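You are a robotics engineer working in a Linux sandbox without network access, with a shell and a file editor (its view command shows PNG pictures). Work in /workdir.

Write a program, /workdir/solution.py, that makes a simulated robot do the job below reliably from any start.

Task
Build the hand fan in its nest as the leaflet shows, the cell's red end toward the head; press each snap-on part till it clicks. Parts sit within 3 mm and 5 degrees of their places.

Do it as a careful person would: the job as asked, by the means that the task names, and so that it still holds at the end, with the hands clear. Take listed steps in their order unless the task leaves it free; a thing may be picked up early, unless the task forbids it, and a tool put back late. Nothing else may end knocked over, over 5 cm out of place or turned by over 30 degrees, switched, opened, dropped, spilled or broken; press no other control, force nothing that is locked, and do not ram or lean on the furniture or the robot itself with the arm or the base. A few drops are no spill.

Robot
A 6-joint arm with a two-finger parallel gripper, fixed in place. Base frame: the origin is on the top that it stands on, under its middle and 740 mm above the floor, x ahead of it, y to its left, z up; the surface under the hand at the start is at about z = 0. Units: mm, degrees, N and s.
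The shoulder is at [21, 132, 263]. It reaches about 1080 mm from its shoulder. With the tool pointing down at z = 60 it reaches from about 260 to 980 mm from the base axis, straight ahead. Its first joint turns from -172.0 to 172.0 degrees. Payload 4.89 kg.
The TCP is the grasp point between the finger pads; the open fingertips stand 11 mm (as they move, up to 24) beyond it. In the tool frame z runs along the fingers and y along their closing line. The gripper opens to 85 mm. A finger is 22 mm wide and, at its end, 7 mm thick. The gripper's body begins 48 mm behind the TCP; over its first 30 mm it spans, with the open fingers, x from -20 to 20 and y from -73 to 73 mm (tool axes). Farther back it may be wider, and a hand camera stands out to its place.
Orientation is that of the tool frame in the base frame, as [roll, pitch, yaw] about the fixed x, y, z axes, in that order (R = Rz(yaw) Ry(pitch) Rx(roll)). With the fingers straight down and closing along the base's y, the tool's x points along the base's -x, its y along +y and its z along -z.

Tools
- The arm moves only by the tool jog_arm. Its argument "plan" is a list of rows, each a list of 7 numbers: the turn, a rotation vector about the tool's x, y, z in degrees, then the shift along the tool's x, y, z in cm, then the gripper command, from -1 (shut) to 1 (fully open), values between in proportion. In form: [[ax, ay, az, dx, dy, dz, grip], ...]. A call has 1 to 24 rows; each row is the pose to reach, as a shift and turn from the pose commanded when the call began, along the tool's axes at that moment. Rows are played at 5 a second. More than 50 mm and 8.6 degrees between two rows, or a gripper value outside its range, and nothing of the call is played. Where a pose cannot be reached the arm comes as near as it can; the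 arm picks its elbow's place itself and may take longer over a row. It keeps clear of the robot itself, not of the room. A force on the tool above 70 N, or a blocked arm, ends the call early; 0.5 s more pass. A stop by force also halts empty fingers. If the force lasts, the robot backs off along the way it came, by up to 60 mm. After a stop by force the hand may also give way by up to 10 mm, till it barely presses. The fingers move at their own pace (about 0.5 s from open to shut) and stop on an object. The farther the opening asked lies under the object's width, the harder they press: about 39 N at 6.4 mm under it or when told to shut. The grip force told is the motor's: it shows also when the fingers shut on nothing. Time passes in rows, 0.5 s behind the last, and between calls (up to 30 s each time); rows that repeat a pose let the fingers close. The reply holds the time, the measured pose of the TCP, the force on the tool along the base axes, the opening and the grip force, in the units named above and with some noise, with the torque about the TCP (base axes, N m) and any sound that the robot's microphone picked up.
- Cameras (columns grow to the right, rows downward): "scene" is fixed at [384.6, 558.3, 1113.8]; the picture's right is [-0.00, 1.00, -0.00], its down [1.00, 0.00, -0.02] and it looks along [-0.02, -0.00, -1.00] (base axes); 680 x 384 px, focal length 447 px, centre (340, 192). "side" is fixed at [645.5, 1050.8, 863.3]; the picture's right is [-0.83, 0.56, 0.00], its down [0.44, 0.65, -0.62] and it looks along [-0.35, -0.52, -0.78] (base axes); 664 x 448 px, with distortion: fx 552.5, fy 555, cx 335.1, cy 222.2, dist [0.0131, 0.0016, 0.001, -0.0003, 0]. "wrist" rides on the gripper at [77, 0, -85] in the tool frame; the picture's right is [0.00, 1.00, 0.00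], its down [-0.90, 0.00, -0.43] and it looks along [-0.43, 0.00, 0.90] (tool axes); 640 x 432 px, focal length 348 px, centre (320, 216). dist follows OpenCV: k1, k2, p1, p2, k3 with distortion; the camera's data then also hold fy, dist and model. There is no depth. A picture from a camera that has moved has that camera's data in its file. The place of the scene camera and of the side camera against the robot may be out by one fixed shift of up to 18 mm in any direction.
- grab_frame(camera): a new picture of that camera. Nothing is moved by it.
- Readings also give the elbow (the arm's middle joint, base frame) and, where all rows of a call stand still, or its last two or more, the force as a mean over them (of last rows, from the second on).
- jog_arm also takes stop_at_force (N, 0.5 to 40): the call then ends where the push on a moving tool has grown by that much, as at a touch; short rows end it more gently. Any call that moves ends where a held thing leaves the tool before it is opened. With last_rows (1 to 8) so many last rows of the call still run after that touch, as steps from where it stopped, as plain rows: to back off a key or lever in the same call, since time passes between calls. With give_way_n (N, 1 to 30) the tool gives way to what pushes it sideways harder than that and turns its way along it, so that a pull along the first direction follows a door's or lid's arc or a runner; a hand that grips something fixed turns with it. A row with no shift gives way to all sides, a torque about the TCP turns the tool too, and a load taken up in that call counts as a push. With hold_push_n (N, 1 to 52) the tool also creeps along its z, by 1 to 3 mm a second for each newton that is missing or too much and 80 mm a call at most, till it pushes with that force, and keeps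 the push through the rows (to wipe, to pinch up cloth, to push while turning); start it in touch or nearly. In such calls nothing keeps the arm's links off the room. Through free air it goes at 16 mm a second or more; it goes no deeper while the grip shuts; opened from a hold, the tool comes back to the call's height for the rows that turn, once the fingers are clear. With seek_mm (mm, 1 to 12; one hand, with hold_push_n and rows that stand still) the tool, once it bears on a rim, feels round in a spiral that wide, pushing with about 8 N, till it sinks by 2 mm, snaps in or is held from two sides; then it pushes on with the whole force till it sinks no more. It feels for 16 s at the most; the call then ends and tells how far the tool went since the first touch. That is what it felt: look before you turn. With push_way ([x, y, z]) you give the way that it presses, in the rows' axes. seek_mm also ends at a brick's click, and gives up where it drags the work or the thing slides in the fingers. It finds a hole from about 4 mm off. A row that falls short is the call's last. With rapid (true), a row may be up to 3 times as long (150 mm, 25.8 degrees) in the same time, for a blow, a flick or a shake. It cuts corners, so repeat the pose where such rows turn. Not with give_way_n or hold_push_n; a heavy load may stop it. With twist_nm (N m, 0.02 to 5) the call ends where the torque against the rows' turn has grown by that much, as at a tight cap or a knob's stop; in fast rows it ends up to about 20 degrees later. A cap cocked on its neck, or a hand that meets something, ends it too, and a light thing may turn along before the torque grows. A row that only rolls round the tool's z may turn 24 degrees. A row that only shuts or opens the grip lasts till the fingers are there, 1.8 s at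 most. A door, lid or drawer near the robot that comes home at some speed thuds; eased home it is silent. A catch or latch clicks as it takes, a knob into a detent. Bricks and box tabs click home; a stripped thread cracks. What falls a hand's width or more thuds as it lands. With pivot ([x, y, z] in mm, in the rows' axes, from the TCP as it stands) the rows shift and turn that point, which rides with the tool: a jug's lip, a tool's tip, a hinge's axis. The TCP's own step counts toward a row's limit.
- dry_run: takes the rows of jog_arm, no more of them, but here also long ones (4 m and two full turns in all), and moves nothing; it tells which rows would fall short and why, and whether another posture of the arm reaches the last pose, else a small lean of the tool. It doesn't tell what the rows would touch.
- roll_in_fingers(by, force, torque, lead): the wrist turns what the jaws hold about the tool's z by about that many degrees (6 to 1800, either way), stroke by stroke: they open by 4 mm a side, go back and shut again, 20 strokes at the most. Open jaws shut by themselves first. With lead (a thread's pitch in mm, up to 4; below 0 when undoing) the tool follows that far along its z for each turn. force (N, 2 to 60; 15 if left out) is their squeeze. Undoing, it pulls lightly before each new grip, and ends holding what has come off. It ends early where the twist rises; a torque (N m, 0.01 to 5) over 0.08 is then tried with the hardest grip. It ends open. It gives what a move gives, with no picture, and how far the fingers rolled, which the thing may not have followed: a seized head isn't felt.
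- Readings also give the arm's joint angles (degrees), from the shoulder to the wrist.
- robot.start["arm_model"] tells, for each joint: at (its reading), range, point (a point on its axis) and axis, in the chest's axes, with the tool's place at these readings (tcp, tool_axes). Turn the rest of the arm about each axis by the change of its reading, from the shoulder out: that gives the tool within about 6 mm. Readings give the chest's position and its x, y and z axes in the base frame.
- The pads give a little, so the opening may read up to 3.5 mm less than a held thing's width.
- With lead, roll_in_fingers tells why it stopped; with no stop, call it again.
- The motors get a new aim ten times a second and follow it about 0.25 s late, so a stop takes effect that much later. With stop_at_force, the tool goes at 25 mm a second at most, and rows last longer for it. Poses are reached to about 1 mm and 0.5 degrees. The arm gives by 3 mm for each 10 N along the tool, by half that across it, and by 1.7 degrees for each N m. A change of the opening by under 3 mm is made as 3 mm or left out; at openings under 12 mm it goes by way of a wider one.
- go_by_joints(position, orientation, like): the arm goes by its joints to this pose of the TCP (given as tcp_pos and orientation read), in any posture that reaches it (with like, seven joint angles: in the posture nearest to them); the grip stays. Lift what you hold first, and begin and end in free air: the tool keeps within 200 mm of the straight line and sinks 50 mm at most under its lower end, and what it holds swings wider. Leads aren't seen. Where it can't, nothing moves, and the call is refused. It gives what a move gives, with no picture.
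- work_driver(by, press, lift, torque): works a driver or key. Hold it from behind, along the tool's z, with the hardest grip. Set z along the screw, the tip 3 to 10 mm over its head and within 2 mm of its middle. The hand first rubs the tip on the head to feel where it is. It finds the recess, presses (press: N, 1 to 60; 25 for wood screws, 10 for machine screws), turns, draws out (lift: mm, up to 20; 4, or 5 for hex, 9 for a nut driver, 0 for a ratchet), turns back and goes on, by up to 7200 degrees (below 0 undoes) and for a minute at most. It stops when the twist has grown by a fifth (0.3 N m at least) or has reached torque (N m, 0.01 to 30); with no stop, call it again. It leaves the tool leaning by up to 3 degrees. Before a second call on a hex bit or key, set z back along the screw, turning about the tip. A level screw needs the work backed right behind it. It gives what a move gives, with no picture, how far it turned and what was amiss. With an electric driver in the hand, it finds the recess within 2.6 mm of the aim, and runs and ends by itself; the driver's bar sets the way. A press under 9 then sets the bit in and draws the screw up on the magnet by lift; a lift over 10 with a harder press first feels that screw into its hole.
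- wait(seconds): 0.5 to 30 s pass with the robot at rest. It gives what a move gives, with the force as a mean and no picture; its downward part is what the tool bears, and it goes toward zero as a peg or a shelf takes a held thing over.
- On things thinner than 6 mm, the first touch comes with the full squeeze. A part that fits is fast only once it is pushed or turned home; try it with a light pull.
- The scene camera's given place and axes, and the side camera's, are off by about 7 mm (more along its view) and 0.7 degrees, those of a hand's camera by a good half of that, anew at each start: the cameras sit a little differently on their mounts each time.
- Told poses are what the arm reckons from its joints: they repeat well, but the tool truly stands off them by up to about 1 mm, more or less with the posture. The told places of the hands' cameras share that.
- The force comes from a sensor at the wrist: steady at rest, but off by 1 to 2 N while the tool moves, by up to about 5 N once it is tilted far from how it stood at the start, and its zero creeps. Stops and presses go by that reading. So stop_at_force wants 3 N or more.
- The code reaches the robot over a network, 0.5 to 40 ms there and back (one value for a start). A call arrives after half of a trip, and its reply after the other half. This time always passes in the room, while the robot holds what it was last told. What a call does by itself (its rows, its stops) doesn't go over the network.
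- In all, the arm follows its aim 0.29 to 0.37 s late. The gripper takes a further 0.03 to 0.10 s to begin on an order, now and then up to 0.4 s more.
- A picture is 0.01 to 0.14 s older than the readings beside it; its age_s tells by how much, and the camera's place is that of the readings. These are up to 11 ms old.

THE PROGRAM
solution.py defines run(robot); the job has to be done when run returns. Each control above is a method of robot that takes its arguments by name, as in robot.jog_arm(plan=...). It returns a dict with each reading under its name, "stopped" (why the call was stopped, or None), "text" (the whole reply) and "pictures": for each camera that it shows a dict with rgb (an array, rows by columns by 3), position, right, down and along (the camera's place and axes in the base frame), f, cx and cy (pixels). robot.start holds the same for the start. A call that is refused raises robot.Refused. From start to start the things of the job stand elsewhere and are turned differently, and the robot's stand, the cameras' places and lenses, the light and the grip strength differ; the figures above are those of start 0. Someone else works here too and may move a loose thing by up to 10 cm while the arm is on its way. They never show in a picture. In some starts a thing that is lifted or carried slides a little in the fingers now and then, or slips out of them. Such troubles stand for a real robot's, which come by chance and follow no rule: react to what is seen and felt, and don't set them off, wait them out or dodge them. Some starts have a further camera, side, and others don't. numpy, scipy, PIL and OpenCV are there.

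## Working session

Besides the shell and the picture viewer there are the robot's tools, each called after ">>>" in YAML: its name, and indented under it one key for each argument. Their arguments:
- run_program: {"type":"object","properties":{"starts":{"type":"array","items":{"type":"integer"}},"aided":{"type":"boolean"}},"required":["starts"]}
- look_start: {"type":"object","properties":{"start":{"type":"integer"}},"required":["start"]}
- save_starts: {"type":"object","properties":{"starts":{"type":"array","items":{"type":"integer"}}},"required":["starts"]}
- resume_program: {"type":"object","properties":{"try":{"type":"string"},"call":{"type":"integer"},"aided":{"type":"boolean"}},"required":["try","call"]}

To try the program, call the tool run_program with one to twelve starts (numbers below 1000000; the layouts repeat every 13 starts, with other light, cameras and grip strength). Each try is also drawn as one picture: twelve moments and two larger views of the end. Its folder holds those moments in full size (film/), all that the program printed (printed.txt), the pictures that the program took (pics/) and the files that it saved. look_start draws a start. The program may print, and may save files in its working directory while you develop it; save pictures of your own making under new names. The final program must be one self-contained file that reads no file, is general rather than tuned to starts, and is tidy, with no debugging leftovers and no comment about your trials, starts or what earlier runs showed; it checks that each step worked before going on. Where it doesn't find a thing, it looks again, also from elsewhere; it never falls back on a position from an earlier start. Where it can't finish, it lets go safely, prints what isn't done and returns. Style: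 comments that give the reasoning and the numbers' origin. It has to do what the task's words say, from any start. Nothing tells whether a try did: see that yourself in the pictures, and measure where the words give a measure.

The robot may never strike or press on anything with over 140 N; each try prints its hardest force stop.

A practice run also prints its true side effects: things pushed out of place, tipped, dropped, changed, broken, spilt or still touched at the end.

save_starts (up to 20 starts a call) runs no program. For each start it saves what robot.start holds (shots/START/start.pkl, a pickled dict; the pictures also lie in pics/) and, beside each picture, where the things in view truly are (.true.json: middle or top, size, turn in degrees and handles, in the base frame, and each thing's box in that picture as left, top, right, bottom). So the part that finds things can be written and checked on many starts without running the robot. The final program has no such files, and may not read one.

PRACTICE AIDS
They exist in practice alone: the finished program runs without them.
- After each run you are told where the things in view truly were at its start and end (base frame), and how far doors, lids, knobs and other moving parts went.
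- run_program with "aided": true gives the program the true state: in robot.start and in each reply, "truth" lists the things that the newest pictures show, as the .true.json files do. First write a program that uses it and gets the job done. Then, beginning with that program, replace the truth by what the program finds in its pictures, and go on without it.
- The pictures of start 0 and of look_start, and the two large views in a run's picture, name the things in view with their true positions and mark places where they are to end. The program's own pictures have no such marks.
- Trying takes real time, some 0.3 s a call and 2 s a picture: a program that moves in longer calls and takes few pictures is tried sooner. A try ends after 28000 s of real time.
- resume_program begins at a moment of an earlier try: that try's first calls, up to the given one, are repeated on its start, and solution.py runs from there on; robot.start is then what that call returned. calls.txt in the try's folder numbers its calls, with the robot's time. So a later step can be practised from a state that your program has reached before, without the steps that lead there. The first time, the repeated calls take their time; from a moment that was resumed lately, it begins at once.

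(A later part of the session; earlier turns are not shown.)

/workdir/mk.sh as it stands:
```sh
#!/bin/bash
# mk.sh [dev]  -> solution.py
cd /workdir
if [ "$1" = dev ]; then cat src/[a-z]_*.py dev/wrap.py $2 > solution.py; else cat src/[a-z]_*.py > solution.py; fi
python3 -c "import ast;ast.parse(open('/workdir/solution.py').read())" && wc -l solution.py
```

```bash
cd /workdir; cat src/i_hand.py
```

```text
# ---------------------------------------------------------------- picking up and setting down

Grip = collections.namedtuple('Grip', 'tool width')  # the tool's pose in the part's frame, and what the pads hold


def grip_at(x, tips, width, yaw, lean=0, lying=shift()):
    """Fingers at the place x of a part, their ends at the height tips, leaning toward the camera's side."""
    # The more the 22 mm wide fingers lean, the nearer to their lower corner the place has to be for them to cover it.
    corner = np.clip(lean / 3.5, -11, 11)
    tips += (11 - abs(corner)) * abs(np.sin(np.radians(lean)))
    tool = shift(x, 0, tips) @ turn(Z, yaw) @ turn(Y, lean) @ shift(-corner, 0, reach_of_tips(width)) @ DOWN
    return Grip(inv(lying) @ tool, width)


def upright_grips(name):
    """The grips with which a part can be fitted, best first: the camera sees most when it looks toward the head."""
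    x, tips, width = PARTS[name][:3]
    if name == 'shell':
        return [grip_at(x + along, tips + up, width, yaw, lean)
                for yaw in (0, 180) for lean in (0, 8, -8) for up in (0, 4) for along in (0, 15, -20)]
    return [grip_at(x, tips, width, yaw) for yaw in ((180, 0) if LOOKS[name].period == 360 else range(0, 360, 15))]


def pinch_grips(name, T):
    """Grips for moving a part that has any pose T; first those from its upper side, for they can set it upright."""
    look, ranked = LOOKS[name], []
    solids = [faces(body) for body in look.shape.bodies]
    # Leaning, the hand reaches farther; to one side of the part, the fingers get past a neighbour.
    stances = [(lean, 0) for lean in range(-60, 51, 10)] + [(0, -7.5), (0, 7.5)]
    for P, width in PINCHES[name]:
        across = (T @ P)[:3, 1]
        if abs(across[2]) > 0.5:
            continue
        ahead = unit(np.cross(across, Z))
        F = inv(T) @ pose(at(T @ P), np.c_[ahead, across, np.cross(ahead, across)])
        hand = hand_points(min(WIDEST, round(width + 10)))
        for depth, yaw, (lean, aside) in itertools.product((6, 3.5, 1.5), (0, 180), stances):
            tool = F @ grip_at(aside, -depth, width, yaw, lean).tool
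            # On their way down, neither the fingers nor the palm may meet the part itself.
            points = np.vstack([apply(tool, hand) + height * T[2, :3] for height in (0, 6, 12, 18)])
            points = points[norm(points - look.shape.middle, axis=1) < look.shape.radius + 2]
            if not any(((points @ planes[:, :3].T + planes[:, 3]).max(1) < 1).any() for planes in solids):
                rank = max(slope(-(look.lying @ tool)[:3, 2]), 20) + 0.3 * abs(lean) + 2 * abs(aside)
                ranked.append((rank + 60 * abs(across[2]) + 40 / depth + width / 4, Grip(tool, width)))
    return [grip for _, grip in sorted(ranked, key=lambda item: item[0])]


def postures(name, held, width):
    """Poses over a level frame in which to let go of a part that is held askew, best first.

    The hand cannot lean far enough to set every part upright, and need not: a part that is let go with its middle
    over its underside tips onto that. Failing this, it is left on its side, to be taken again.
    """
    look, hand, ranked = LOOKS[name], hand_points(min(WIDEST, round(width + 7))), []
    for lean, roll in itertools.product(range(-70, 46, 5), range(-30, 31, 10)):
        W = turn(Y, lean) @ turn(X, roll) @ DOWN
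        corners, middle = apply(W @ held, look.shape.corners), apply(W @ held, look.shape.middle)
        lowest = corners[corners[:, 2].argmin()]
        rise = max(-lowest[2], 0.5 - apply(W, hand)[:, 2].min())
        up = (W @ held @ inv(look.lying))[:3, 2]
        tilt = slope(up)
        rights_itself = tilt < 10 or tilt < 90 and (lowest - middle)[:2] @ unit(up[:2]) > 1
        rank = middle[2] + rise + 2 * (lowest[2] + rise) + (tilt / 20 if rights_itself else 100 + abs(tilt - 90) / 2)
        ranked.append((rank, shift(-middle[0], -middle[1], rise) @ W @ held))
    return [S for _, S in sorted(ranked, key=lambda item: item[0])[:40:3]]


class Handler(Surveyor):
    def __init__(self, robot):
        super().__init__(robot)
        self.load = None  # the name of the part in the fingers,
        self.held = None  # its pose in the tool frame,
        self.width = None  # its width between the pads,
        self.askew = False  # and whether it had fallen or has slid, so that it has to be set down before it is fitted
        self.failed = []  # tool poses at which the fingers met something or got no hold
        self.doubt = None  # the support under which a part is taken to have slid

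    def hand(self):
        load = LOOKS[self.load].shape.placed(self.held) if self.load else []
        if self.load == 'shell':  # should it slide, its head droops
            load += SHELL.placed(self.held @ turn(Y, 17) @ shift(z=-18))
        return np.vstack([super().hand(), *(skin(body, 10) for body in load)])

    def pace(self):
        """Parts are carried at 100 mm a second, so that one that slips out is not flung."""
        return 0.42 if self.load else 1

    def holding(self):
        """Empty fingers come to the opening asked; a part stops them 10 mm short of it, less what the pads give."""
        return self.arm.gap > self.arm.opening + 3

    def roomy(self, name, grips):
        """Yields the grips for which the robot has room, with the opening to come down with; the roomiest first."""
        T, coarse = self.room[name], self.room.relief(4, [name])
        ease = functools.cache(lambda k: self.room.fits(T @ grips[k].tool, BODY, coarse, 40)
                               and self.arm.linkage.margin(T @ grips[k].tool))
        left = list(range(len(grips)))
        # How often the grip may have failed; the joints' margin; the fingers' distance from other things and the part.
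        for failures, (joints, margin, play) in itertools.product((0, 1), ((12, 8, 7), (1, 8, 7), (1, 2, 6), (1, 0.7, 3))):
            fine = self.room.relief(margin, [name], at(T), 4)
            for k in [k for k in left]:
                G, opening = T @ grips[k].tool, min(WIDEST, round(grips[k].width + 2 * play))
                points = apply(G, sweep_points(grips[k].width, opening))
                if ((points[:, 2] >= fine(points)).all() and ease(k) > joints
                        and sum(np.less(apart(G, other), (4, 15)).all() for other in self.failed) <= failures):
                    left.remove(k)
                    yield *grips[k], opening

    def take(self, name, grips):
        """Picks a part up with the first of the grips that the robot can get to; False if there is none."""
        arm, period, T = self.arm, self.looks[name].period, self.room[name]
        for tool, width, arm.opening in itertools.islice(self.roomy(name, grips), 40):
            if self.reach(shift(z=40) @ T @ tool, [T @ tool]):
                break
        else:
            return False
        G, T = T @ tool, self.sight(name, self.look(), 9, 36 if period < 360 else 12)
        if period < 360:
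            tool = inv(T) @ pose(at(T) - at(G @ inv(tool))) @ G  # a round part may have any turn in the hand
        arm.move(shift(z=32) @ T @ tool)
        arm.feel((T @ tool)[2, 3], 4)
        self.failed.append(T @ tool)
        if arm.pose[2, 3] > (T @ tool)[2, 3] + 2:
            self.lose(name)
            raise Trouble(f'the fingers met something over the {name}')
        # The part may have been moved while the hand came down.
        T = self.sight(name, self.look(), 4, 3)
        miss = six_of(inv(T @ tool) @ arm.pose)
        if norm(miss[:2]) > 3:
            raise Trouble(f'the {name} is not in the middle of the fingers')
        arm.grip(width - 10)
        self.lose(name)
        # The thin shell gives by 5 mm in the grip, the pads by up to 3.5 mm, and a fallen part may turn between them.
        # A wider gap means that something else is held as well.
        if not self.holding() or not -(8 if name == 'shell' or self.fallen(name) else 3.5) < arm.gap - width < 1.5:
            raise Trouble(f'the fingers did not get hold of the {name}')
        self.failed.pop()
        # The pads centre the part between them, but leave it as it was along them.
        self.load, self.held, self.width = name, shift(-miss[0], 0, -miss[2]) @ inv(tool), width
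        self.askew = self.fallen(name)
        arm.rise(15)
        return True

    def in_hand(self, view):
        """Measures how the load sits in the fingers."""
        shape, pads = LOOKS[self.load].shape, view.hand @ shift(z=20)
        # The thin shell gives in the grip, and all of it gets narrower.
        squash = np.diag([1, self.arm.gap / self.width if shape is SHELL else 1, 1, 1])
        gripped = view.hand @ self.held @ squash
        # One picture hardly tells the distance of a small part, so that is taken from where the part was gripped.
        freedom = (3, 1, 2, 1, 3, 2) if shape is SHELL else (1.5, 0.5, 0.15, 0.3, 2 if shape is BOARD else 0.5, 1)
        T, support = refine([view], shape, gripped, freedom, (5, 3, 2, 1.5), pads)
        # For the same reason a slide shows, but cannot be measured well enough to fit the part by. A part that sits as
        # it was gripped shows 0.58 of its edges or more, unless the light is poor: then a fresh grip shows no more.
        self.askew = support < self.doubt or abs(six_of(inv(gripped) @ T)[0]) > 1.5
        if self.askew or not self.holding():
            self.doubt = max(0.3, min(self.doubt, support - 0.05))
            raise Trouble(f'the {self.load} has slid in the fingers')
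        self.held = inv(view.hand) @ T @ inv(squash)
        view.hide(shape, T)

    def let_go(self):
        """Opens just enough to free the load, and leaves upward."""
        self.arm.ease()
        self.lost[self.load], self.load = at(self.arm.goal @ self.held) * (1, 1, 0), None
        self.arm.grip(self.width + 7)
        self.arm.rise(35)

    def layings(self):
        """Yields poses of the load on free places of the bench, from one that is near by and little turned on."""
        look, origin, now = LOOKS[self.load], self.arm.linkage.origin, self.arm.goal
        relief, outline = self.room.relief(25), np.vstack([skin(body, 20) for body in look.shape.bodies])
        for S in postures(self.load, self.held, self.width) if self.askew else [look.lying]:
            for place in self.room.free_places(at(now))[::2]:
                # Turned along with the arm at first, for then the hand leans the same way to the base as now.
                swing = bearing(place - origin) - bearing(at(now) - origin)
                swing += bearing(now[:3, 1]) - bearing((S @ inv(self.held))[:3, 1])
                for T in (flat(place, swing + yaw) @ S for yaw in sorted(range(-150, 181, 30), key=abs)):
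                    if (relief(apply(T, outline)) < 0).all():
                        yield T

    def put_aside(self, suits=lambda T: True):
        """Sets the load down on the bench, in a pose that suits."""
        name, arm, touched = self.load, self.arm, []
        hand, relief = hand_points(min(WIDEST, round(self.width + 7))), self.room.relief(25)
        for T in self.layings():
            W = T @ inv(self.held)
            if (all(norm(at(T) - place) > 50 for place in touched) and arm.linkage.margin(W) > 8
                    and self.room.fits(shift(z=3) @ W, hand, relief, 40) and suits(T)
                    and self.reach(shift(z=28) @ W, [W])):
                arm.feel(W[2, 3] - 10, 2)
                if arm.pose[2, 3] < W[2, 3] + 10 + self.askew * LOOKS[name].shape.radius / 6:
                    self.let_go()
                    if not self.askew:
                        self.enter(name, T)
                    return
                touched.append(at(T))
                arm.rise(20)
        raise Trouble(f'there is no room to set the {name} down')

    def take_suited(self, name, grips):
        """Picks a part up with one of the grips; if it lies too near, too far or hemmed in, only moves it: False."""
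        if self.take(name, grips):
            return True
        if self.stands(name) or not self.take(name, pinch_grips(name, self.room[name])):
            self.lose(name)
            raise Trouble(f'the hand cannot get at the {name}')
        relief = self.room.relief(8)
        self.put_aside(lambda T: self.askew or any(
            self.room.fits(shift(z=1) @ T @ tool, hand_points(round(width + 14)), relief, 40)
            and self.arm.linkage.margin(T @ tool) > 3 for tool, width in grips))
        return False
```

```bash
cd /workdir; cat src/j_build.py; cat dev/wrap.py
```

```text
# ---------------------------------------------------------------- building the fan

HARDEST = 55  # N; snap fits take up to 45 N, and the robot stops itself at 70 N
CATCH = 14  # N; enough to slide a part down a chamfer, and harmless on a rim


class Builder(Handler):
    def placings(self, name, base, seats, held, width):
        """Those of a part's seats in the base at which the robot has room when it holds the part so."""
        # The grips were chosen to clear the fixtures and what is in them, by less than a relief could tell.
        hand, relief = hand_points(round(width + 7)), self.room.relief(2, [name, base, 'nest', 'board', 'cell'])
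        tools = [self.room[base] @ seat @ inv(held) for seat in seats]
        return [seat for seat, W in zip(seats, tools)
                if self.arm.linkage.margin(W) > 3 and self.room.fits(W, hand, relief, 40)]

    def seats(self, name, held):
        """A part's poses in its base; a round part is turned so that the camera is over the handle if it can be."""
        if LOOKS[name].period == 360:
            return [PARTS[name].seat]
        return [PARTS[name].seat @ turn(Z, yaw - bearing(held[0, :3])) for yaw in (180, 160, 200, 135, 225, 90, 270, 0)]

    def refit(self, base, views):
        """Measures the holder, the nest, or the fan, which lies level in the nest but has some play in it."""
        if base == 'holder':
            return self.sight(base, views[0], 5, 3)
        shape, T = self.room.things[base]
        # The camera's height is known no better than the tool's, so the height has some freedom in the fit.
        F, support = refine(views, shape, T, (1, 1, 0.4, 0.15, 0.15, 0.7), (5, 3, 2, 1.5))
        if support < 0.3:
            raise Trouble(f'the {base} is not where it should be')
        self.room.things[base] = shape, flat(at(F), bearing(F[:3, 0]), T[2, 3])
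        return self.room[base]

    def gate(self, T):
        """A pose beside the nest on the way to T, so that a load is not carried along over the open fan."""
        N = self.room['nest']
        side = apply(inv(N), at(self.arm.goal))[1]
        return [N @ shift(0, np.clip(side, -130, 130)) @ inv(N) @ T] if abs(side) > 60 else []

    def aim(self, base, seats, height):
        """Brings the load this high over a seat. Gives the tool pose that would seat it, from one picture of both."""
        seats = self.placings(self.load, base, seats, self.held, self.width)
        tools = [shift(z=height) @ self.room[base] @ seat @ inv(self.held) for seat in seats]
        seat = seats[self.go(*tools) if base == 'holder' else self.go(*tools, via=self.gate)]
        view = self.look()
        self.in_hand(view)
        return self.refit(base, [view]) @ seat @ inv(self.held)

    def left(self, W):
        """How far the tool still is over W."""
        return self.arm.pose[2, 3] - W[2, 3]

    def press(self, W, limit, slack=2.5, past=2.5):
        """Goes down to W and past it in steps of 1.5 mm, or 5 N, till a click. The limit holds within the slack of W."""
        arm = self.arm
        for _ in range(60):
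            if arm.clicked or self.left(W) < -past or arm.push > (limit if self.left(W) < slack else CATCH):
                break
            # The hand gives way to side forces, so that a chamfer can lead the part; while free, it keeps over W.
            x, y, _ = 0.7 * (arm.force / (2 * STIFFNESS) + (at(W) - at(arm.pose)) * (arm.push < 3))
            arm.call([shift(x, y, -1.5) @ arm.goal])
        arm.ease()

    def probe(self, base, W, limit):
        """Presses toward W; where the part catches, it is lifted and tried a little to each side. True once it is in."""
        arm = self.arm
        rings = [r * heading(a) for r in (0.6, 1.2) for a in (0, 180, 90, 270, 45, 225, 135, 315)]
        for number, offset in enumerate([0 * X] + rings):
            aside = pose(self.room[base][:3, :3] @ offset) @ W
            if number:
                arm.settle(shift(z=self.left(W) + 2.5) @ aside)
            # A snap begins 1 mm over W, and rims catch from 4 mm up. If the part stops between the two wherever
            # it is tried, it sits lower in the fingers than it was taken to.
            slack = 2.5 if number < 5 else 4
            self.press(aside, limit, slack)
            if arm.clicked or self.left(W) < slack:
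                return True
        return False

    def stand_board(self):
        """The board lies flat but goes in upright, so it is taken at a slant and stood in the holder's slot."""
        self.locate('holder')
        H = self.room['holder']
        yaws = bearing(at(H) - self.arm.linkage.origin) + np.array([180, 135, 225, 90, 270, 0])
        H, support = identify([self.view_from(at(H), yaws, 200)], LOOKS['holder'], H)
        if support < 0.4:
            self.lose('holder')
            raise Trouble('the holder is no longer where it was seen')
        self.room.things['holder'] = HOLDER, H
        # The fingers' corners go near the top edge, so that they stay over the slot's posts. Of a board on its back
        # they take the socket, for its edges lie too low.
        x, tips, width = (6, 1.5, 8.5) if self.fallen('board') else (8, 1, 26)
        grips = [grip_at(x, tips, width, 0, lean, self.looks['board'].lying) for lean in (40, 35)]
        grips = [grip for grip in grips if self.placings('board', 'holder', SLOTS, inv(grip.tool), 26)]
        if not grips:
            raise Missing('there is no room to stand the board in the holder')
        if self.take_suited('board', grips):
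            self.width = 26  # however it is held, the fingers have to open wider than the board to leave it
            self.slot_board()

    def slot_board(self):
        W = self.aim('holder', SLOTS, 16)
        self.arm.settle(shift(z=10.5) @ W)
        if not self.probe('holder', W, 4):
            self.askew = True
            raise Trouble('the board misses the slot of the holder')
        self.let_go()
        self.enter('board', W @ self.held, STANDING_BOARD)

    def pick(self, name):
        base = 'nest' if name == 'shell' else 'fan'
        grips = [grip for grip in upright_grips(name)
                 if self.placings(name, base, self.seats(name, inv(grip.tool)), inv(grip.tool), grip.width)]
        if not grips:
            raise Missing(f'there is no room to fit the {name}')
        return self.take_suited(name, grips)

    def insert(self, name):
        """Lowers the load onto its seat and, if the fingers can follow it there, presses it home."""
        arm, part = self.arm, PARTS[name]
        stroke = part.mouth - part.seat[2, 3]
        W = self.aim('nest' if name == 'shell' else 'fan', self.seats(name, self.held), stroke + 8)
        if name == 'tail':
            # It has to pass the handle's end, 1.5 mm off, before it comes in over the tab.
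            outboard = pose(-1.5 * self.room['fan'][:3, 0]) @ W
            arm.settle(shift(z=stroke + 2) @ outboard)
            self.press(outboard, CATCH, past=-15.5)
            arm.call([pose(at(W) - at(outboard)) @ arm.goal])
        else:
            arm.settle(shift(z=stroke + 2) @ W)
        if name in ('shell', 'cell'):
            # The shell only lies in the nest. The fingers meet the shell's walls with the cell 6 mm over its seat.
            self.press(W, 4, 8.5)
            seated = self.left(W) < (2.5 if name == 'shell' else 8.5)
        else:
            # The board does not snap: it slides down its guides to the shell's floor.
            seated = self.probe('fan', W, CATCH if name == 'board' else HARDEST)
        if not seated:
            self.askew = True  # it may not be held as it was taken to be
            raise Trouble(f'the {name} does not go in')
        self.let_go()

    def push_home(self, name):
        """Presses a part that lies on its seat home with the fingertips; on the motor they straddle the shaft."""
        arm, part = self.arm, PARTS[name]
        arm.opening = 8 if name == 'motor' else 0
        tools = [self.room['fan'] @ part.seat @ grip_at(part.x, part.top, arm.opening, yaw).tool for yaw in (180, 0)]
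        W = tools[self.go(*(shift(z=15) @ W for W in tools))]
        arm.feel(W[2, 3] - 3)
        self.press(W, HARDEST, 6)
        arm.rise(35)

    def on_seat(self, name):
        """Looks whether a part that was let go or lost over the nest lies on its seat."""
        if name not in self.lost or self.room.beside_nest(self.lost[name]) > 0:
            return False
        look, views = STANDING_BOARD if name == 'board' else LOOKS[name], list(self.watch_nest().values())
        seat = self.refit('nest' if name == 'shell' else 'fan', views) @ PARTS[name].seat
        # Until it is pressed, the cell lies aslant on its spring contact, its middle 5 mm up.
        rise, slant = (7, 12) if name == 'cell' else (2.5, 3.5)
        guesses = [seat @ shift(z=rise / 2) @ turn(Z, yaw) @ turn(Y, pitch)
                   for yaw in (range(0, 72, 4) if name == 'rotor' else [0]) for pitch in np.linspace(-slant, slant, 7)]
        T = search(views, look.shape, guesses, lattice(2, 1, rise / 2))[0]
        freedom = (2, 2, 2, 2 * (name != 'cell'), 2, 2 * bool(look.period))
        T, support = refine(views, look.shape, T, freedom, (3, 2, 1.5))
        # The shell's own edges give a support of up to 0.55 without the part, which adds 0.2 or more.
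        without = refine(list(self.earlier.values()), look.shape, T, freedom, (3, 2, 1.5))[1]
        # The task allows 3 mm and 5 degrees. Of the board only the top edge shows well; its guides keep it upright.
        edge = shift(z=19.8 * (name == 'board'))
        error = inv(seat @ edge) @ T @ edge
        yaw = abs(bearing(error[:3, 0])) * (look.period == 360)
        if (support < max(0.5, without + 0.11) or norm(error[:2, 3]) > 2 or abs(error[2, 3]) > rise or yaw > 3.5
                or slope(error[:3, 2]) > slant and name != 'board' or not right_way_round(name, views, T)):
            return False
        if name == 'shell':
            self.room.things['fan'] = SHELL, flat(at(T), bearing(T[:3, 0]), NEST_TOP)
        return True

    def recover(self):
        """Gets the hand free after a step has failed."""
        arm = self.arm
        arm.ease()
        if self.load and (arm.clicked or not self.holding()):
            self.let_go()
        else:
            if not self.load:
                arm.grip(max(arm.opening, arm.gap + 4))
            if arm.pose[2, 3] < 130:
                arm.rise(30)

    def advance(self, name):
        """Does the next thing that the part needs; True once it is fitted."""
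        if self.load:
            self.put_aside()
        elif self.arm.clicked:
            return True
        elif self.on_seat(name):
            if not PARTS[name].top:
                return True
            self.push_home(name)
        else:
            self.locate(name)
            if name == 'board' and (self.looks[name] is LOOKS[name] or self.looks[name].lying is BOARD_ON_BACK):
                self.stand_board()
            elif self.fallen(name):
                self.take_suited(name, [])
            elif self.pick(name):
                self.insert(name)
        return False

    def install(self, name):
        self.arm.clicked, self.failed, self.doubt = False, [], 0.55
        for _ in range(30):
            try:
                if self.advance(name):
                    break
            except Trouble as trouble:
                print(f'{name}: {trouble}')
                with contextlib.suppress(Trouble):
                    self.recover()
        else:
            raise Missing(f'the {name} could not be fitted')
        self.loose.remove(name)
        if name != 'shell':
            shape, T = self.room.things['fan']
            self.room.things['fan'] = shape.plus(BOARD_TOP if name == 'board' else LOOKS[name].shape, PARTS[name].seat), T
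        with contextlib.suppress(Trouble):
            self.earlier = self.watch_nest()
            self.refit('fan', list(self.earlier.values()))

    def leave(self):
        """Ends with the hand empty and clear; a load that is left over is lowered till it bears."""
        with contextlib.suppress(Trouble):
            if self.load:
                self.put_aside()
        with contextlib.suppress(Trouble):
            if self.load:
                self.arm.feel(0, 3)
                self.let_go()
                self.arm.rise(60)


def run(robot):
    builder, to_do = Builder(robot), list(PARTS)
    try:
        builder.survey()
        while to_do:
            builder.install(to_do[0])
            to_do.pop(0)
        print('The fan is built.')
    except (Trouble, Missing) as trouble:
        print(f'Stopped: {trouble}. Not fitted: {", ".join(to_do)}.')
    builder.leave()

# ================= dev wrapper
import pickle,time as _time,traceback,sys
np.set_printoptions(suppress=True,precision=2,linewidth=200)
import builtins
_LOG=open('log.txt','w')
def log(*a): builtins.print(*a,file=_LOG,flush=True)
def print(*a): builtins.print(*a); log('>>>',*a)
_D=dict(n=0,job=None,calls=0,truth={},W=None)
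def _desc(T): return '%s yaw %.1f tilt %s'%(at(T),bearing(T[:3,0]),six_of(inv(flat(at(T),bearing(T[:3,0])))@T)[3:5])
def _flush(v):
    im=cv2.resize(v.rgb.astype(np.uint8),None,fx=2,fy=2,interpolation=cv2.INTER_CUBIC)
    for s,P in list(v.items.values())[-14:]:
        _,u,n=v.outline(s,P)
        if len(u):
            for p,d in zip(u,v.nearest_edges(u,n,1.5)):
                cv2.circle(im,tuple(np.round(((p+.5)*2-.5)*8).astype(int)),8,(255,0,255) if abs(d)<1 else (255,200,0),-1,cv2.LINE_AA,3)
    cv2.imwrite(v.name+'.jpg',im[:,:,::-1],[1,85])
def _tr(r):
    t=r.get('truth') or []
    return {x['name'].split()[-1].replace('loop','tail'):x for x in (t['things'] if isinstance(t,dict) else t)}
class _Robot:
    def __init__(s,r): s.r=r; s.start=r.start; s.Refused=r.Refused
    def __getattr__(s,k):
        def f(**kw):
            _D['calls']+=1; r=getattr(s.r,k)(**kw)
            if k=='grab_frame': _D['last']=r
            if k=='dry_run' and 'fall short' in r['text']: log('   dry',r['text'][:150].replace('\n',' '))
            if k=='jog_arm' and (r['stopped'] and 'as was asked' not in r['stopped'] or r.get('heard') not in (None,'snap')): log('   #%d'%_D['calls'],'STOP',r['stopped'],'HEARD',r.get('heard'),'F',r['wrist_force'],'gap',r['finger_gap'],'tcp',r['tcp_pos'])
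            return r
        return f
_look0=Surveyor.look
def _look(self):
    v=_look0(self); r=dict(_D['last']); r['finger_gap']=self.arm.gap; r['mount']=self.mount; r['tcp']=self.arm.pose; _D['n']+=1
    f=sys._getframe(1)
    while f.f_code.co_name in('view_from','<listcomp>','<dictcomp>','views_round','watch_nest'): f=f.f_back
    v.name='%03d_%s_%s'%(_D['n'],f.f_code.co_name,_D.get('part','')); v.items={}; r['things']={k:T for k,(s,T) in self.room.things.items()}
    r['load'],r['held'],r['call']=getattr(self,'load',None),getattr(self,'held',None),_D['calls']
    pickle.dump(r,open(v.name+'.pkl','wb')); t=_tr(r); _D['truth'].update(t)
    if r['load'] in t:
        x=t[r['load']]; log('   truth in hand',apply(inv(v.hand),x['centre']),'yaw %.0f'%((x['yaw']-bearing(v.hand[:3,0]))%360),'tilt',x.get('tilt'))
    return v
Surveyor.look=_look
_refine=refine
def _name(shape):
    return next((k for k,v in globals().items() if v is shape and k.isupper()),'FAN')
def _note(who,views,shape,T,R,s,extra=''):
    log('   fit',who,_name(shape),[getattr(v,'name','')[:3] for v in views],_desc(R),'moved',six_of(inv(T)@R),'sup %.2f'%s,extra)
    for v in views:
        if hasattr(v,'items'): v.items[_name(shape)]=(shape,R); _flush(v)
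def refine(views,shape,T,*a,**k):
    R,s=_refine(views,shape,T,*a,**k); who=sys._getframe(1).f_code.co_name
    if who=='on_seat' and views and views[0] in _D['job'].earlier.values(): log('   before %.2f'%s)
    elif who not in ('<listcomp>','<genexpr>','measure','best','measure_fallen') and not (who=='calibrate' and len(views)==1): _note(who,views,shape,T,R,s)
    return R,s
_measure=measure
def measure(views,look,T,*a):
    R,s=_measure(views,look,T,*a); who=sys._getframe(1).f_code.co_name
    if who=='sight': _note(who,views,look.shape,T,R,s,'tint %.2f'%views[0].tint(coloured(look,R),look.colour) if look.colour else '')
    return R,s
def _trace(cls,name,before=None,after=None):
    f=getattr(cls,name)
    def g(self,*a,**k):
        if before: before(self,*a)
        r=f(self,*a,**k)
        if after: after(self,r,*a)
        return r
    setattr(cls,name,g)
def _inst(self,n):
    _D['part']=n; log('==',n,'call',_D['calls'],'t',self.arm.reading['time'])
    pickle.dump(dict(mount=self.mount,things={k:T for k,(s,T) in self.room.things.items()},loose=self.loose,stations=self.stations,call=_D['calls']),open(f'state_{n}.pk','wb'))
_trace(Builder,'install',_inst)
_trace(Builder,'__init__',None,lambda s,r,*a:_D.update(job=s))
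_trace(Builder,'aim',None,lambda s,W,*a:_D.update(W=W))
_trace(Builder,'push_home',lambda s,n:(log('  push_home'),_D.update(W=s.room['fan']@PARTS[n].seat@grip_at(PARTS[n].x,PARTS[n].top,0,180).tool)))
def _press0(s,W,*a): _D['steps']=[]; _D['PW']=W
def _call1(s,r,*a):
    if _D.get('steps') is not None:
        j=_D['job']; R=j.room['fan' if 'fan' in j.room.things else 'nest'][:3,:3]; d=(at(s.pose)-at(_D['W']))@R; F=s.force@R
        _D['steps'].append((F[2],'%.1f(%.1f,%.1f)'%(d[2],d[0],d[1])+('F%.0f,%.0f,%.0f'%(F[2],F[0],F[1]) if F[2]>2.5 else '')))
def _ease0(s):
    S=_D.get('steps')
    if S:
        k=next((i for i,x in enumerate(S) if x[0]>2.5),len(S)); S=[x[1] for x in S[max(0,k-1):]]
        log('  press',' '.join(S if len(S)<9 else S[:5]+['..']+S[-3:]),'CLICK'*s.clicked,'gap',s.gap)
    _D['steps']=None
def _letgo0(s):
    n=s.load
    if s.arm.clicked and 0:
        s.arm.ease(); v=s.look(); sh=LOOKS[n].shape
        T,a=_refine([v],sh,v.hand@s.held,(1.5,.5,.15,.3,.5,1),(5,3,2,1.5),v.hand@shift(z=20)); v.hide(sh,T)
        S,b=_refine([v],*s.room.things['fan'],(1.5,1.5,.7,.5,.5,1),(5,3,2,1.5)); v.items.update(a=(sh,T),b=(s.room.things['fan'][0],S)); _flush(v)
        log('  BIAS',n,apply(inv(S@PARTS[n].seat),at(T)),'fan moved',six_of(inv(s.room['fan'])@S)[:3],'%.2f %.2f'%(a,b))
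_trace(Builder,'press',_press0); _trace(Arm,'call',None,_call1); _trace(Handler,'let_go',_letgo0)
_trace(Arm,'ease',_ease0)
_trace(Surveyor,"check_neighbours",lambda s,*a:_D.update(nb={k:T for k,(_,T) in s.room.things.items()}),lambda s,r,*a:[log("   neighbour",k,six_of(inv(T)@s.room[k])) for k,T in _D["nb"].items() if apart(T,s.room[k])[0]>2])
_trace(Handler,'take',None,lambda s,r,n,g:log('  take',n,r,r and 'lean %.0f w %.0f'%(slope(-s.arm.goal[:3,2]),s.width),'gap',s.arm.gap,'call',_D['calls']))
_trace(Handler,'put_aside',None,lambda s,r,*a:log('  put aside',at(s.arm.goal)))
_trace(Surveyor,'find_all',None,lambda s,r,ns,v:log('  find_all missing',[n for n in ns if n not in s.room.things]))
_trace(Builder,'on_seat',None,lambda s,r,n:r and log('  on seat',n))
_mf=measure_fallen
def measure_fallen(views,masks,look,*a):
    t=_time.process_time(); T,s=_mf(views,masks,look,*a); C=apply(T,look.shape.corners); n=_name(look.shape).lower(); x=_D['truth'].get(n,{})
    log('  FALLEN',n,[v.name[:3] for v in views],'at',((C.min(0)+C.max(0))/2).round(1),'tilt %.0f'%np.degrees(np.arccos(np.clip(T[2,2],-1,1))),'sup %.2f'%s,'true',x.get('centre'),x.get('tilt'),'%.0fs'%(_time.process_time()-t))
    for v in views: v.items[n]=(look.shape,T); _flush(v)
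    return T,s
_run=run
def run(robot):
    t=_time.process_time()
    try: _run(_Robot(robot))
    except Exception: log(traceback.format_exc()); print('CRASH',traceback.format_exc()[-200:])
    j=_D['job']; log('mount',six_of(j.mount),'time',j.arm.reading['time'],'cpu %.0f'%(_time.process_time()-t),'pictures',_D['n'],'calls',_D['calls'])
    pickle.dump(dict(mount=j.mount,things={k:T for k,(s,T) in j.room.things.items()}),open('final.pkl','wb'))
```

```bash
cd /workdir; ./mk.sh dev
```

```text
1913 solution.py
```

>>> run_program:
  starts: [29,31,14,16,17,33]
  aided: true

```text
start 29: the program ran to its end; ended at 863 s after 628 calls; force stops 0; side effects: none; picture: runs/042_start29/film.png
truly, at the start (base frame, mm): rear shell middle [249.0, -405.0, 26.0], turned -40.0 degrees; circuit board middle [172.0, -837.0, 3.0], turned -90.0 degrees; fan motor middle [323.0, -218.0, 12.0], turned 59.0 degrees; small rotor middle [274.0, -110.0, 8.0], turned 131.0 degrees; battery cell middle [171.0, -677.0, 15.0], turned -104.0 degrees; handle cover middle [331.0, -647.0, 10.0], turned 74.0 degrees; speed knob middle [434.0, -714.0, 5.0], turned -39.0 degrees; tail loop middle [190.0, -144.0, 12.0], turned -155.0 degrees; front guard middle [372.0, -800.0, 6.0], turned 98.0 degrees; hub cap middle [272.0, -831.0, 5.0], turned -145.0 degrees; cell holder middle [177.0, -655.0, 7.0], turned -104.0 degrees
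truly, at the end (base frame, mm): rear shell middle [332.0, -500.0, 33.0], turned -90.0 degrees; circuit board middle [323.0, -500.0, 35.0], turned -90.0 degrees; fan motor middle [380.0, -500.0, 29.0], turned -122.0 degrees; small rotor middle [380.0, -499.0, 41.0], turned -32.0 degrees; battery cell middle [283.0, -500.0, 33.0], turned -90.0 degrees; handle cover middle [289.0, -500.0, 45.0], turned -90.0 degrees; speed knob middle [309.0, -500.0, 54.0], turned 138.0 degrees; tail loop middle [233.0, -500.0, 35.0], turned -91.0 degrees; front guard middle [380.0, -500.0, 57.0], turned -83.0 degrees; hub cap middle [380.0, -500.0, 60.0], turned 34.0 degrees; shell rest middle [301.0, -330.0, 8.0], turned -90.0 degrees; cell holder middle [177.0, -656.0, 7.0], turned -104.0 degrees; hand fan leaflet middle [560.0, -440.0, 133.0], turned -84.0 degrees
The fan is built.

start 31: the program ran to its end; ended at 1247 s after 819 calls; force stops 0; side effects: none; picture: runs/042_start31/film.png
truly, at the start (base frame, mm): rear shell middle [110.0, 382.0, 24.0], turned 89.0 degrees; circuit board middle [141.0, 862.0, 3.0], turned 144.0 degrees; fan motor middle [359.0, 529.0, 12.0], turned -139.0 degrees; small rotor middle [385.0, 437.0, 8.0], turned 120.0 degrees; battery cell middle [285.0, 760.0, 15.0], turned 97.0 degrees; handle cover middle [235.0, 916.0, 10.0], turned 9.0 degrees; speed knob middle [201.0, 707.0, 5.0], turned -162.0 degrees; tail loop middle [236.0, 183.0, 12.0], turned -83.0 degrees; front guard middle [95.0, 708.0, 7.0], turned -23.0 degrees; hub cap middle [414.0, 703.0, 5.0], turned 179.0 degrees
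truly, at the end (base frame, mm): rear shell middle [166.0, 550.0, 33.0], turned 90.0 degrees; circuit board middle [175.0, 550.0, 35.0], turned 90.0 degrees; fan motor middle [118.0, 550.0, 29.0], turned -139.0 degrees; small rotor middle [117.0, 551.0, 41.0], turned 61.0 degrees; battery cell middle [215.0, 550.0, 33.0], turned 89.0 degrees; handle cover middle [209.0, 550.0, 45.0], turned 90.0 degrees; speed knob middle [189.0, 550.0, 54.0], turned -162.0 degrees; tail loop middle [265.0, 550.0, 36.0], turned 90.0 degrees; front guard middle [118.0, 550.0, 57.0], turned -23.0 degrees; hub cap middle [118.0, 550.0, 60.0], turned 179.0 degrees; shell rest middle [199.0, 352.0, 8.0], turned 94.0 degrees; cell holder middle [288.0, 737.0, 7.0], turned 98.0 degrees; hand fan leaflet middle [-99.0, 471.0, 133.0], turned 92.0 degrees
board: stopped in row 4: the held thing left the tool; the commanded pose is now the measured one
board: the fingers did not get hold of the board
The fan is built.

start 14: the program ran to its end; ended at 1079 s after 762 calls; force stops 0; side effects: none; picture: runs/042_start14/film.png
truly, at the start (base frame, mm): rear shell middle [405.0, -42.0, 23.0], turned -69.0 degrees; circuit board middle [777.0, -448.0, 3.0], turned 113.0 degrees; fan motor middle [352.0, 98.0, 12.0], turned -170.0 degrees; small rotor middle [198.0, 54.0, 8.0], turned 135.0 degrees; battery cell middle [653.0, -418.0, 15.0], turned -57.0 degrees; handle cover middle [681.0, -296.0, 10.0], turned -121.0 degrees; speed knob middle [839.0, -423.0, 5.0], turned -144.0 degrees; tail loop middle [380.0, -298.0, 12.0], turned -138.0 degrees; front guard middle [426.0, -411.0, 6.0], turned 59.0 degrees; hub cap middle [747.0, -210.0, 5.0], turned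 -102.0 degrees; shell rest middle [404.0, -108.0, 8.0], turned -15.0 degrees; hand fan leaflet middle [787.0, 7.0, 133.0], turned -46.0 degrees
truly, at the end (base frame, mm): rear shell middle [589.0, -189.0, 33.0], turned -45.0 degrees; circuit board middle [582.0, -195.0, 35.0], turned -45.0 degrees; fan motor middle [622.0, -155.0, 29.0], turned 55.0 degrees; small rotor middle [623.0, -155.0, 41.0], turned -32.0 degrees; battery cell middle [554.0, -224.0, 33.0], turned -45.0 degrees; handle cover middle [558.0, -219.0, 45.0], turned -45.0 degrees; speed knob middle [572.0, -205.0, 54.0], turned 127.0 degrees; tail loop middle [518.0, -259.0, 35.0], turned -45.0 degrees; front guard middle [622.0, -155.0, 57.0], turned -77.0 degrees; hub cap middle [622.0, -155.0, 60.0], turned 123.0 degrees; shell rest middle [404.0, -108.0, 8.0], turned -15.0 degrees; cell holder middle [641.0, -399.0, 7.0], turned -57.0 degrees; hand fan leaflet middle [787.0, 7.0, 133.0], turned -46.0 degrees
cell: the cell has slid in the fingers
knob: the knob has slid in the fingers
The fan is built.

start 16: the program ran to its end; ended at 1131 s after 775 calls; force stops 0; side effects: none; picture: runs/042_start16/film.png
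truly, at the start (base frame, mm): rear shell middle [249.0, -405.0, 26.0], turned -40.0 degrees; circuit board middle [172.0, -837.0, 3.0], turned -90.0 degrees; fan motor middle [323.0, -218.0, 12.0], turned 59.0 degrees; small rotor middle [274.0, -110.0, 8.0], turned 131.0 degrees; battery cell middle [171.0, -677.0, 15.0], turned -104.0 degrees; handle cover middle [332.0, -647.0, 10.0], turned 74.0 degrees; speed knob middle [434.0, -714.0, 5.0], turned -39.0 degrees; tail loop middle [190.0, -144.0, 12.0], turned -155.0 degrees; front guard middle [372.0, -800.0, 6.0], turned 98.0 degrees; hub cap middle [273.0, -831.0, 5.0], turned -145.0 degrees; shell rest middle [301.0, -330.0, 8.0], turned -90.0 degrees; cell holder middle [177.0, -655.0, 7.0], turned -104.0 degrees; hand fan leaflet middle [560.0, -440.0, 133.0], turned -84.0 degrees
truly, at the end (base frame, mm): rear shell middle [332.0, -500.0, 33.0], turned -90.0 degrees; circuit board middle [324.0, -500.0, 35.0], turned -90.0 degrees; fan motor middle [380.0, -500.0, 29.0], turned -122.0 degrees; small rotor middle [381.0, -499.0, 41.0], turned -32.0 degrees; battery cell middle [283.0, -500.0, 33.0], turned -90.0 degrees; handle cover middle [289.0, -500.0, 45.0], turned -90.0 degrees; speed knob middle [309.0, -500.0, 54.0], turned 141.0 degrees; tail loop middle [233.0, -500.0, 35.0], turned -90.0 degrees; front guard middle [380.0, -500.0, 57.0], turned -82.0 degrees; hub cap middle [380.0, -500.0, 60.0], turned -74.0 degrees; shell rest middle [301.0, -330.0, 8.0], turned -90.0 degrees; cell holder middle [177.0, -655.0, 7.0], turned -104.0 degrees; hand fan leaflet middle [560.0, -440.0, 133.0], turned -84.0 degrees
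board: stopped in row 1: the held thing left the tool; the commanded pose is now the measured one
cap: stopped in row 9: the held thing left the tool; the commanded pose is now the measured one
The fan is built.

start 17: the program ran to its end; ended at 890 s after 682 calls; force stops 0; side effects: none; picture: runs/042_start17/film.png
truly, at the start (base frame, mm): rear shell middle [179.0, 393.0, 24.0], turned 85.0 degrees; circuit board middle [231.0, 768.0, 3.0], turned 88.0 degrees; fan motor middle [422.0, 623.0, 12.0], turned -30.0 degrees; small rotor middle [168.0, 267.0, 8.0], turned 84.0 degrees; battery cell middle [345.0, 734.0, 15.0], turned 97.0 degrees; handle cover middle [132.0, 698.0, 10.0], turned 98.0 degrees; speed knob middle [398.0, 843.0, 5.0], turned -32.0 degrees; tail loop middle [400.0, 307.0, 12.0], turned -49.0 degrees; front guard middle [148.0, 858.0, 7.0], turned 176.0 degrees; hub cap middle [480.0, 600.0, 5.0], turned 44.0 degrees; shell rest middle [246.0, 396.0, 8.0], turned 96.0 degrees
truly, at the end (base frame, mm): rear shell middle [217.0, 550.0, 33.0], turned 90.0 degrees; circuit board middle [226.0, 550.0, 35.0], turned 90.0 degrees; fan motor middle [170.0, 550.0, 29.0], turned -31.0 degrees; small rotor middle [169.0, 550.0, 41.0], turned 76.0 degrees; battery cell middle [267.0, 550.0, 33.0], turned 90.0 degrees; handle cover middle [261.0, 550.0, 45.0], turned 90.0 degrees; speed knob middle [241.0, 550.0, 54.0], turned -33.0 degrees; tail loop middle [317.0, 550.0, 36.0], turned 90.0 degrees; front guard middle [170.0, 550.0, 57.0], turned 176.0 degrees; hub cap middle [170.0, 550.0, 60.0], turned 44.0 degrees; shell rest middle [246.0, 396.0, 8.0], turned 96.0 degrees; cell holder middle [348.0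, 712.0, 7.0], turned 97.0 degrees; hand fan leaflet middle [-53.0, 547.0, 133.0], turned 89.0 degrees
tail: the tail has slid in the fingers
The fan is built.

start 33: the program ran to its end; ended at 821 s after 623 calls; force stops 0; side effects: none; picture: runs/042_start33/film.png
truly, at the start (base frame, mm): rear shell middle [333.0, 343.0, 20.0], turned -95.0 degrees; circuit board middle [67.0, 780.0, 3.0], turned -6.0 degrees; fan motor middle [292.0, 452.0, 12.0], turned -39.0 degrees; small rotor middle [220.0, 119.0, 8.0], turned -60.0 degrees; battery cell middle [223.0, 790.0, 15.0], turned 93.0 degrees; handle cover middle [351.0, 826.0, 10.0], turned -95.0 degrees; speed knob middle [405.0, 773.0, 5.0], turned 122.0 degrees; tail loop middle [128.0, 267.0, 12.0], turned -25.0 degrees; front guard middle [67.0, 689.0, 7.0], turned 68.0 degrees; hub cap middle [279.0, 596.0, 5.0], turned -54.0 degrees; shell rest middle [149.0, 380.0, 8.0], turned 90.0 degrees; hand fan leaflet middle [-134.0, 481.0, 133.0], turned 87.0 degrees; cell holder middle [224.0, 767.0, 7.0], turned 93.0 degrees
truly, at the end (base frame, mm): rear shell middle [117.0, 550.0, 33.0], turned 90.0 degrees; circuit board middle [126.0, 550.0, 35.0], turned 90.0 degrees; fan motor middle [70.0, 550.0, 29.0], turned -38.0 degrees; small rotor middle [71.0, 550.0, 41.0], turned -97.0 degrees; battery cell middle [167.0, 550.0, 33.0], turned 90.0 degrees; handle cover middle [161.0, 550.0, 45.0], turned 90.0 degrees; speed knob middle [141.0, 550.0, 54.0], turned 123.0 degrees; tail loop middle [217.0, 550.0, 36.0], turned 90.0 degrees; front guard middle [70.0, 550.0, 57.0], turned 68.0 degrees; hub cap middle [70.0, 550.0, 60.0], turned -57.0 degrees; shell rest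 middle [149.0, 380.0, 8.0], turned 90.0 degrees; hand fan leaflet middle [-134.0, 481.0, 133.0], turned 87.0 degrees; cell holder middle [224.0, 767.0, 7.0], turned 93.0 degrees
The fan is built.
```

```bash
cd /workdir; ls runs | tail -8; cat dev/ls.sh; for s in 31 14 16 17; do echo "=== $s"; dev/ls.sh 042_start$s | cut -c1-200 | head -50; done
```

```text
041_start31
041_start32
042_start14
042_start16
042_start17
042_start29
042_start31
042_start33
#!/bin/bash
# very short log for recoveries
grep -E "==|FALLEN|>>>|STOP|SABOT|take .* True|put aside|neighbour|press|on seat|find_all|mount|Error" /workdir/runs/$1/log.txt | sed -n "/== ${2:-shell}/,\$p" | sed -E 's/ +/ /g; s/\[ /[/g; s/^ press .* ([-0-9.]+)\([^)]*\)(F[0-9]+)?[-0-9,]* (CLICK)? ?gap.*/ press \1 \2 \3/; s/\[.([0-9]+).[^]]*\] at/\1/; s/ at \[[^]]*\] in nest frame//; s/; the commanded.*//; s/ gap / g/; s/ call [0-9]+$//; /STOP stopped in row .* the held/d; /saboteur/d' | cut -c1-${3:-130} | awk '/^==/{printf "\n%s",$0;next}{printf " |%s",$0}'; echo
=== 31

== shell call 46 t 67.7 | take shell True lean 3 w 36 g32.0 | press 1.0 F6  | on seat shell
== motor call 98 t 149.2 | take motor True lean 0 w 24 g23.9 | press -0.0 F23 CLICK
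== rotor call 139 t 195.1 | take rotor True lean 0 w 22 g21.6 | press 0.2 F24 CLICK
== board call 189 t 267.9 | take board True lean 0 w 26 g25.9 | put aside [342.94 638.15 60. ] | take board True lean 40 w 26 g25.9 | press -0.6 F6  | take board True lean 3 w 26 g25.9 |>>> board: sto
== cell call 481 t 808.6 | take cell True lean 0 w 18 g18.0 | press 5.5 F5  | on seat cell | press -0.4 F4 CLICK
== cover call 541 t 891.5 | take cover True lean 10 w 36 g36.0 | put aside [377.31 609.88 60.7 ] | take cover True lean 0 w 36 g36.0 | press 4.4 F16  | press 4.4 F18  | press -1.5 F26 CLICK
== knob call 626 t 996.2 | take knob True lean 0 w 16 g16.0 | press 0.6  CLICK
== tail call 661 t 1047.1 | take tail True lean 30 w 34 g34.4 | put aside [348.72 281.45 74.3 ] | take tail True lean 0 w 34 g34.4 | press 14.4(-1.2,-0.0) g34.4 | press 0.6 F17 CLICK
== guard call 731 t 1136.5 | take guard True lean 0 w 24 g23.9 | press -0.2 F27 CLICK
== cap call 775 t 1196.0 | take cap True lean 0 w 32 g31.7 | press -0.4 F15 CLICK |>>> The fan is built. |mount [1.04 1.96 -3.61 -0.11 -0.17 0.2 ] time 1246.6 cpu 175 pictures 151 calls 819
=== 14

== shell call 39 t 55.6 | take shell True lean 7 w 36 g31.6 | press 1.1 F5  | on seat shell
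== motor call 91 t 131.8 | take motor True lean 0 w 24 g23.5 | press 0.2 F22 CLICK
== rotor call 136 t 195.8 | take rotor True lean 50 w 22 g21.5 | put aside [290.42 -372.6 69.7 ] | take rotor True lean 0 w 22 g21.5 | press 0.2 F35 CLICK
== board call 203 t 293.5 | take board True lean 0 w 26 g26.1 | put aside [623.88 -530.35 58.9 ] | take board True lean 35 w 26 g26.1 | press 0.7 F5  | take board True lean 2 w 26 g26.1 | press 0.6 F1
== cell call 306 t 419.4 | take cell True lean 0 w 18 g18.0 |>>> cell: the cell has slid in the fingers | put aside [523.27 -84.58 70.4 ] | FALLEN cell 064 [519.5 -82.1 10. ] tilt 180 sup 0.94 true [5
== cover call 485 t 713.7 | take cover True lean 0 w 36 g36.0 | press 0.2 F21 CLICK
== knob call 530 t 765.6 | take knob True lean 0 w 16 g15.7 |>>> knob: the knob has slid in the fingers | put aside [671.89 -275.43 58. ] | FALLEN knob 110 [667.9 -278.3 5.5] tilt 0 sup 0.88 true [668
== tail call 614 t 893.8 | take tail True lean 0 w 34 g34.5 | press 15.0(-2.4,-0.1) g34.5 | press 0.7 F22 CLICK
== guard call 670 t 955.0 | take guard True lean 0 w 24 g23.5 | press -0.1 F33 CLICK
== cap call 718 t 1015.4 | take cap True lean 0 w 32 g31.9 | press 0.2 F11 CLICK |>>> The fan is built. |mount [-2.44 5.05 -2.57 -0.12 0.18 0.11] time 1078.5 cpu 72 pictures 141 calls 762
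=== 16

== shell call 43 t 62.6 | take shell True lean 2 w 36 g31.5 | press 0.6 F5  | on seat shell
== motor call 96 t 145.9 | take motor True lean 0 w 24 g23.6 | press -0.2 F26 CLICK
== rotor call 143 t 212.5 | take rotor True lean 30 w 22 g21.7 | put aside [120.84 -413.71 72.1 ] | take rotor True lean 0 w 22 g21.7 | press 0.3 F26 CLICK
== board call 209 t 311.5 | take board True lean 40 w 26 g25.3 |>>> board: stopped in row 1: the held thing left the tool | FALLEN board 047 [174.2 -834.6 4.7] tilt 95 sup 0.83 true [175.0, -835.0, 3.
== cell call 337 t 505.4 | take cell True lean 0 w 18 g18.1 | press 7.5 F6  | on seat cell | press -0.8 F4 CLICK
== cover call 394 t 583.4 | take cover True lean 0 w 36 g35.9 | press 0.2 F22 CLICK
== knob call 441 t 649.7 | take knob True lean 0 w 16 g15.6 | press -0.1 F29 CLICK
== tail call 488 t 712.6 | take tail True lean 60 w 24 g23.2 | put aside [132.29 -393.31 57.9 ] | take tail True lean 0 w 34 g34.4 | press 13.8(-1.2,0.5) g34.4 | press 13.7 F15  | press 0.4 F22 CLICK
== guard call 568 t 809.0 | take guard True lean 0 w 24 g23.6 | press 0.1 F31 CLICK
== cap call 615 t 872.3 | take cap True lean 0 w 32 g31.2 |>>> cap: stopped in row 9: the held thing left the tool | FALLEN cap 112 [323.7 -806.7 7. ] tilt 179 sup 0.78 true [324.0, -807.0, 5.0] 180 4
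=== 17

== shell call 42 t 59.7 | take shell True lean 5 w 36 g32.0 | press 0.3 F4  | on seat shell
== motor call 96 t 139.6 | take motor True lean 0 w 24 g23.7 | press 0.3 F22 CLICK
== rotor call 139 t 185.6 | take rotor True lean 0 w 22 g21.6 | press 0.3 F27 CLICK
== board call 188 t 248.1 | take board True lean 0 w 26 g26.0 | put aside [219. 759.99 61. ] | take board True lean 40 w 26 g26.0 | press 0.6 F5  | take board True lean 0 w 26 g26.0 | press 0.2 F15  |
== cell call 293 t 381.8 | take cell True lean 0 w 18 g17.9 | press 6.9 F4  | on seat cell | press -1.2 F4 CLICK
== cover call 351 t 459.1 | take cover True lean 0 w 36 g35.9 | press 0.4 F13 CLICK
== knob call 391 t 501.9 | take knob True lean 0 w 16 g15.6 | press 3.9 F15  | on seat knob | press -0.5 F24 CLICK
== tail call 457 t 586.5 | take tail True lean 0 w 34 g34.3 |>>> tail: the tail has slid in the fingers | put aside [429.63 550.18 70.5 ] | FALLEN tail 092 [429.8 550.4 12.8] tilt 0 sup 0.66 true [430
== guard call 596 t 787.1 | take guard True lean 0 w 24 g23.9 | press -0.0 F24 CLICK
== cap call 638 t 832.0 | take cap True lean 0 w 32 g32.0 | press 0.6 F15 CLICK |>>> The fan is built. |mount [0.07 1.37 6.86 0.12 0.01 -0.21] time 890.2 cpu 94 pictures 116 calls 682
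```

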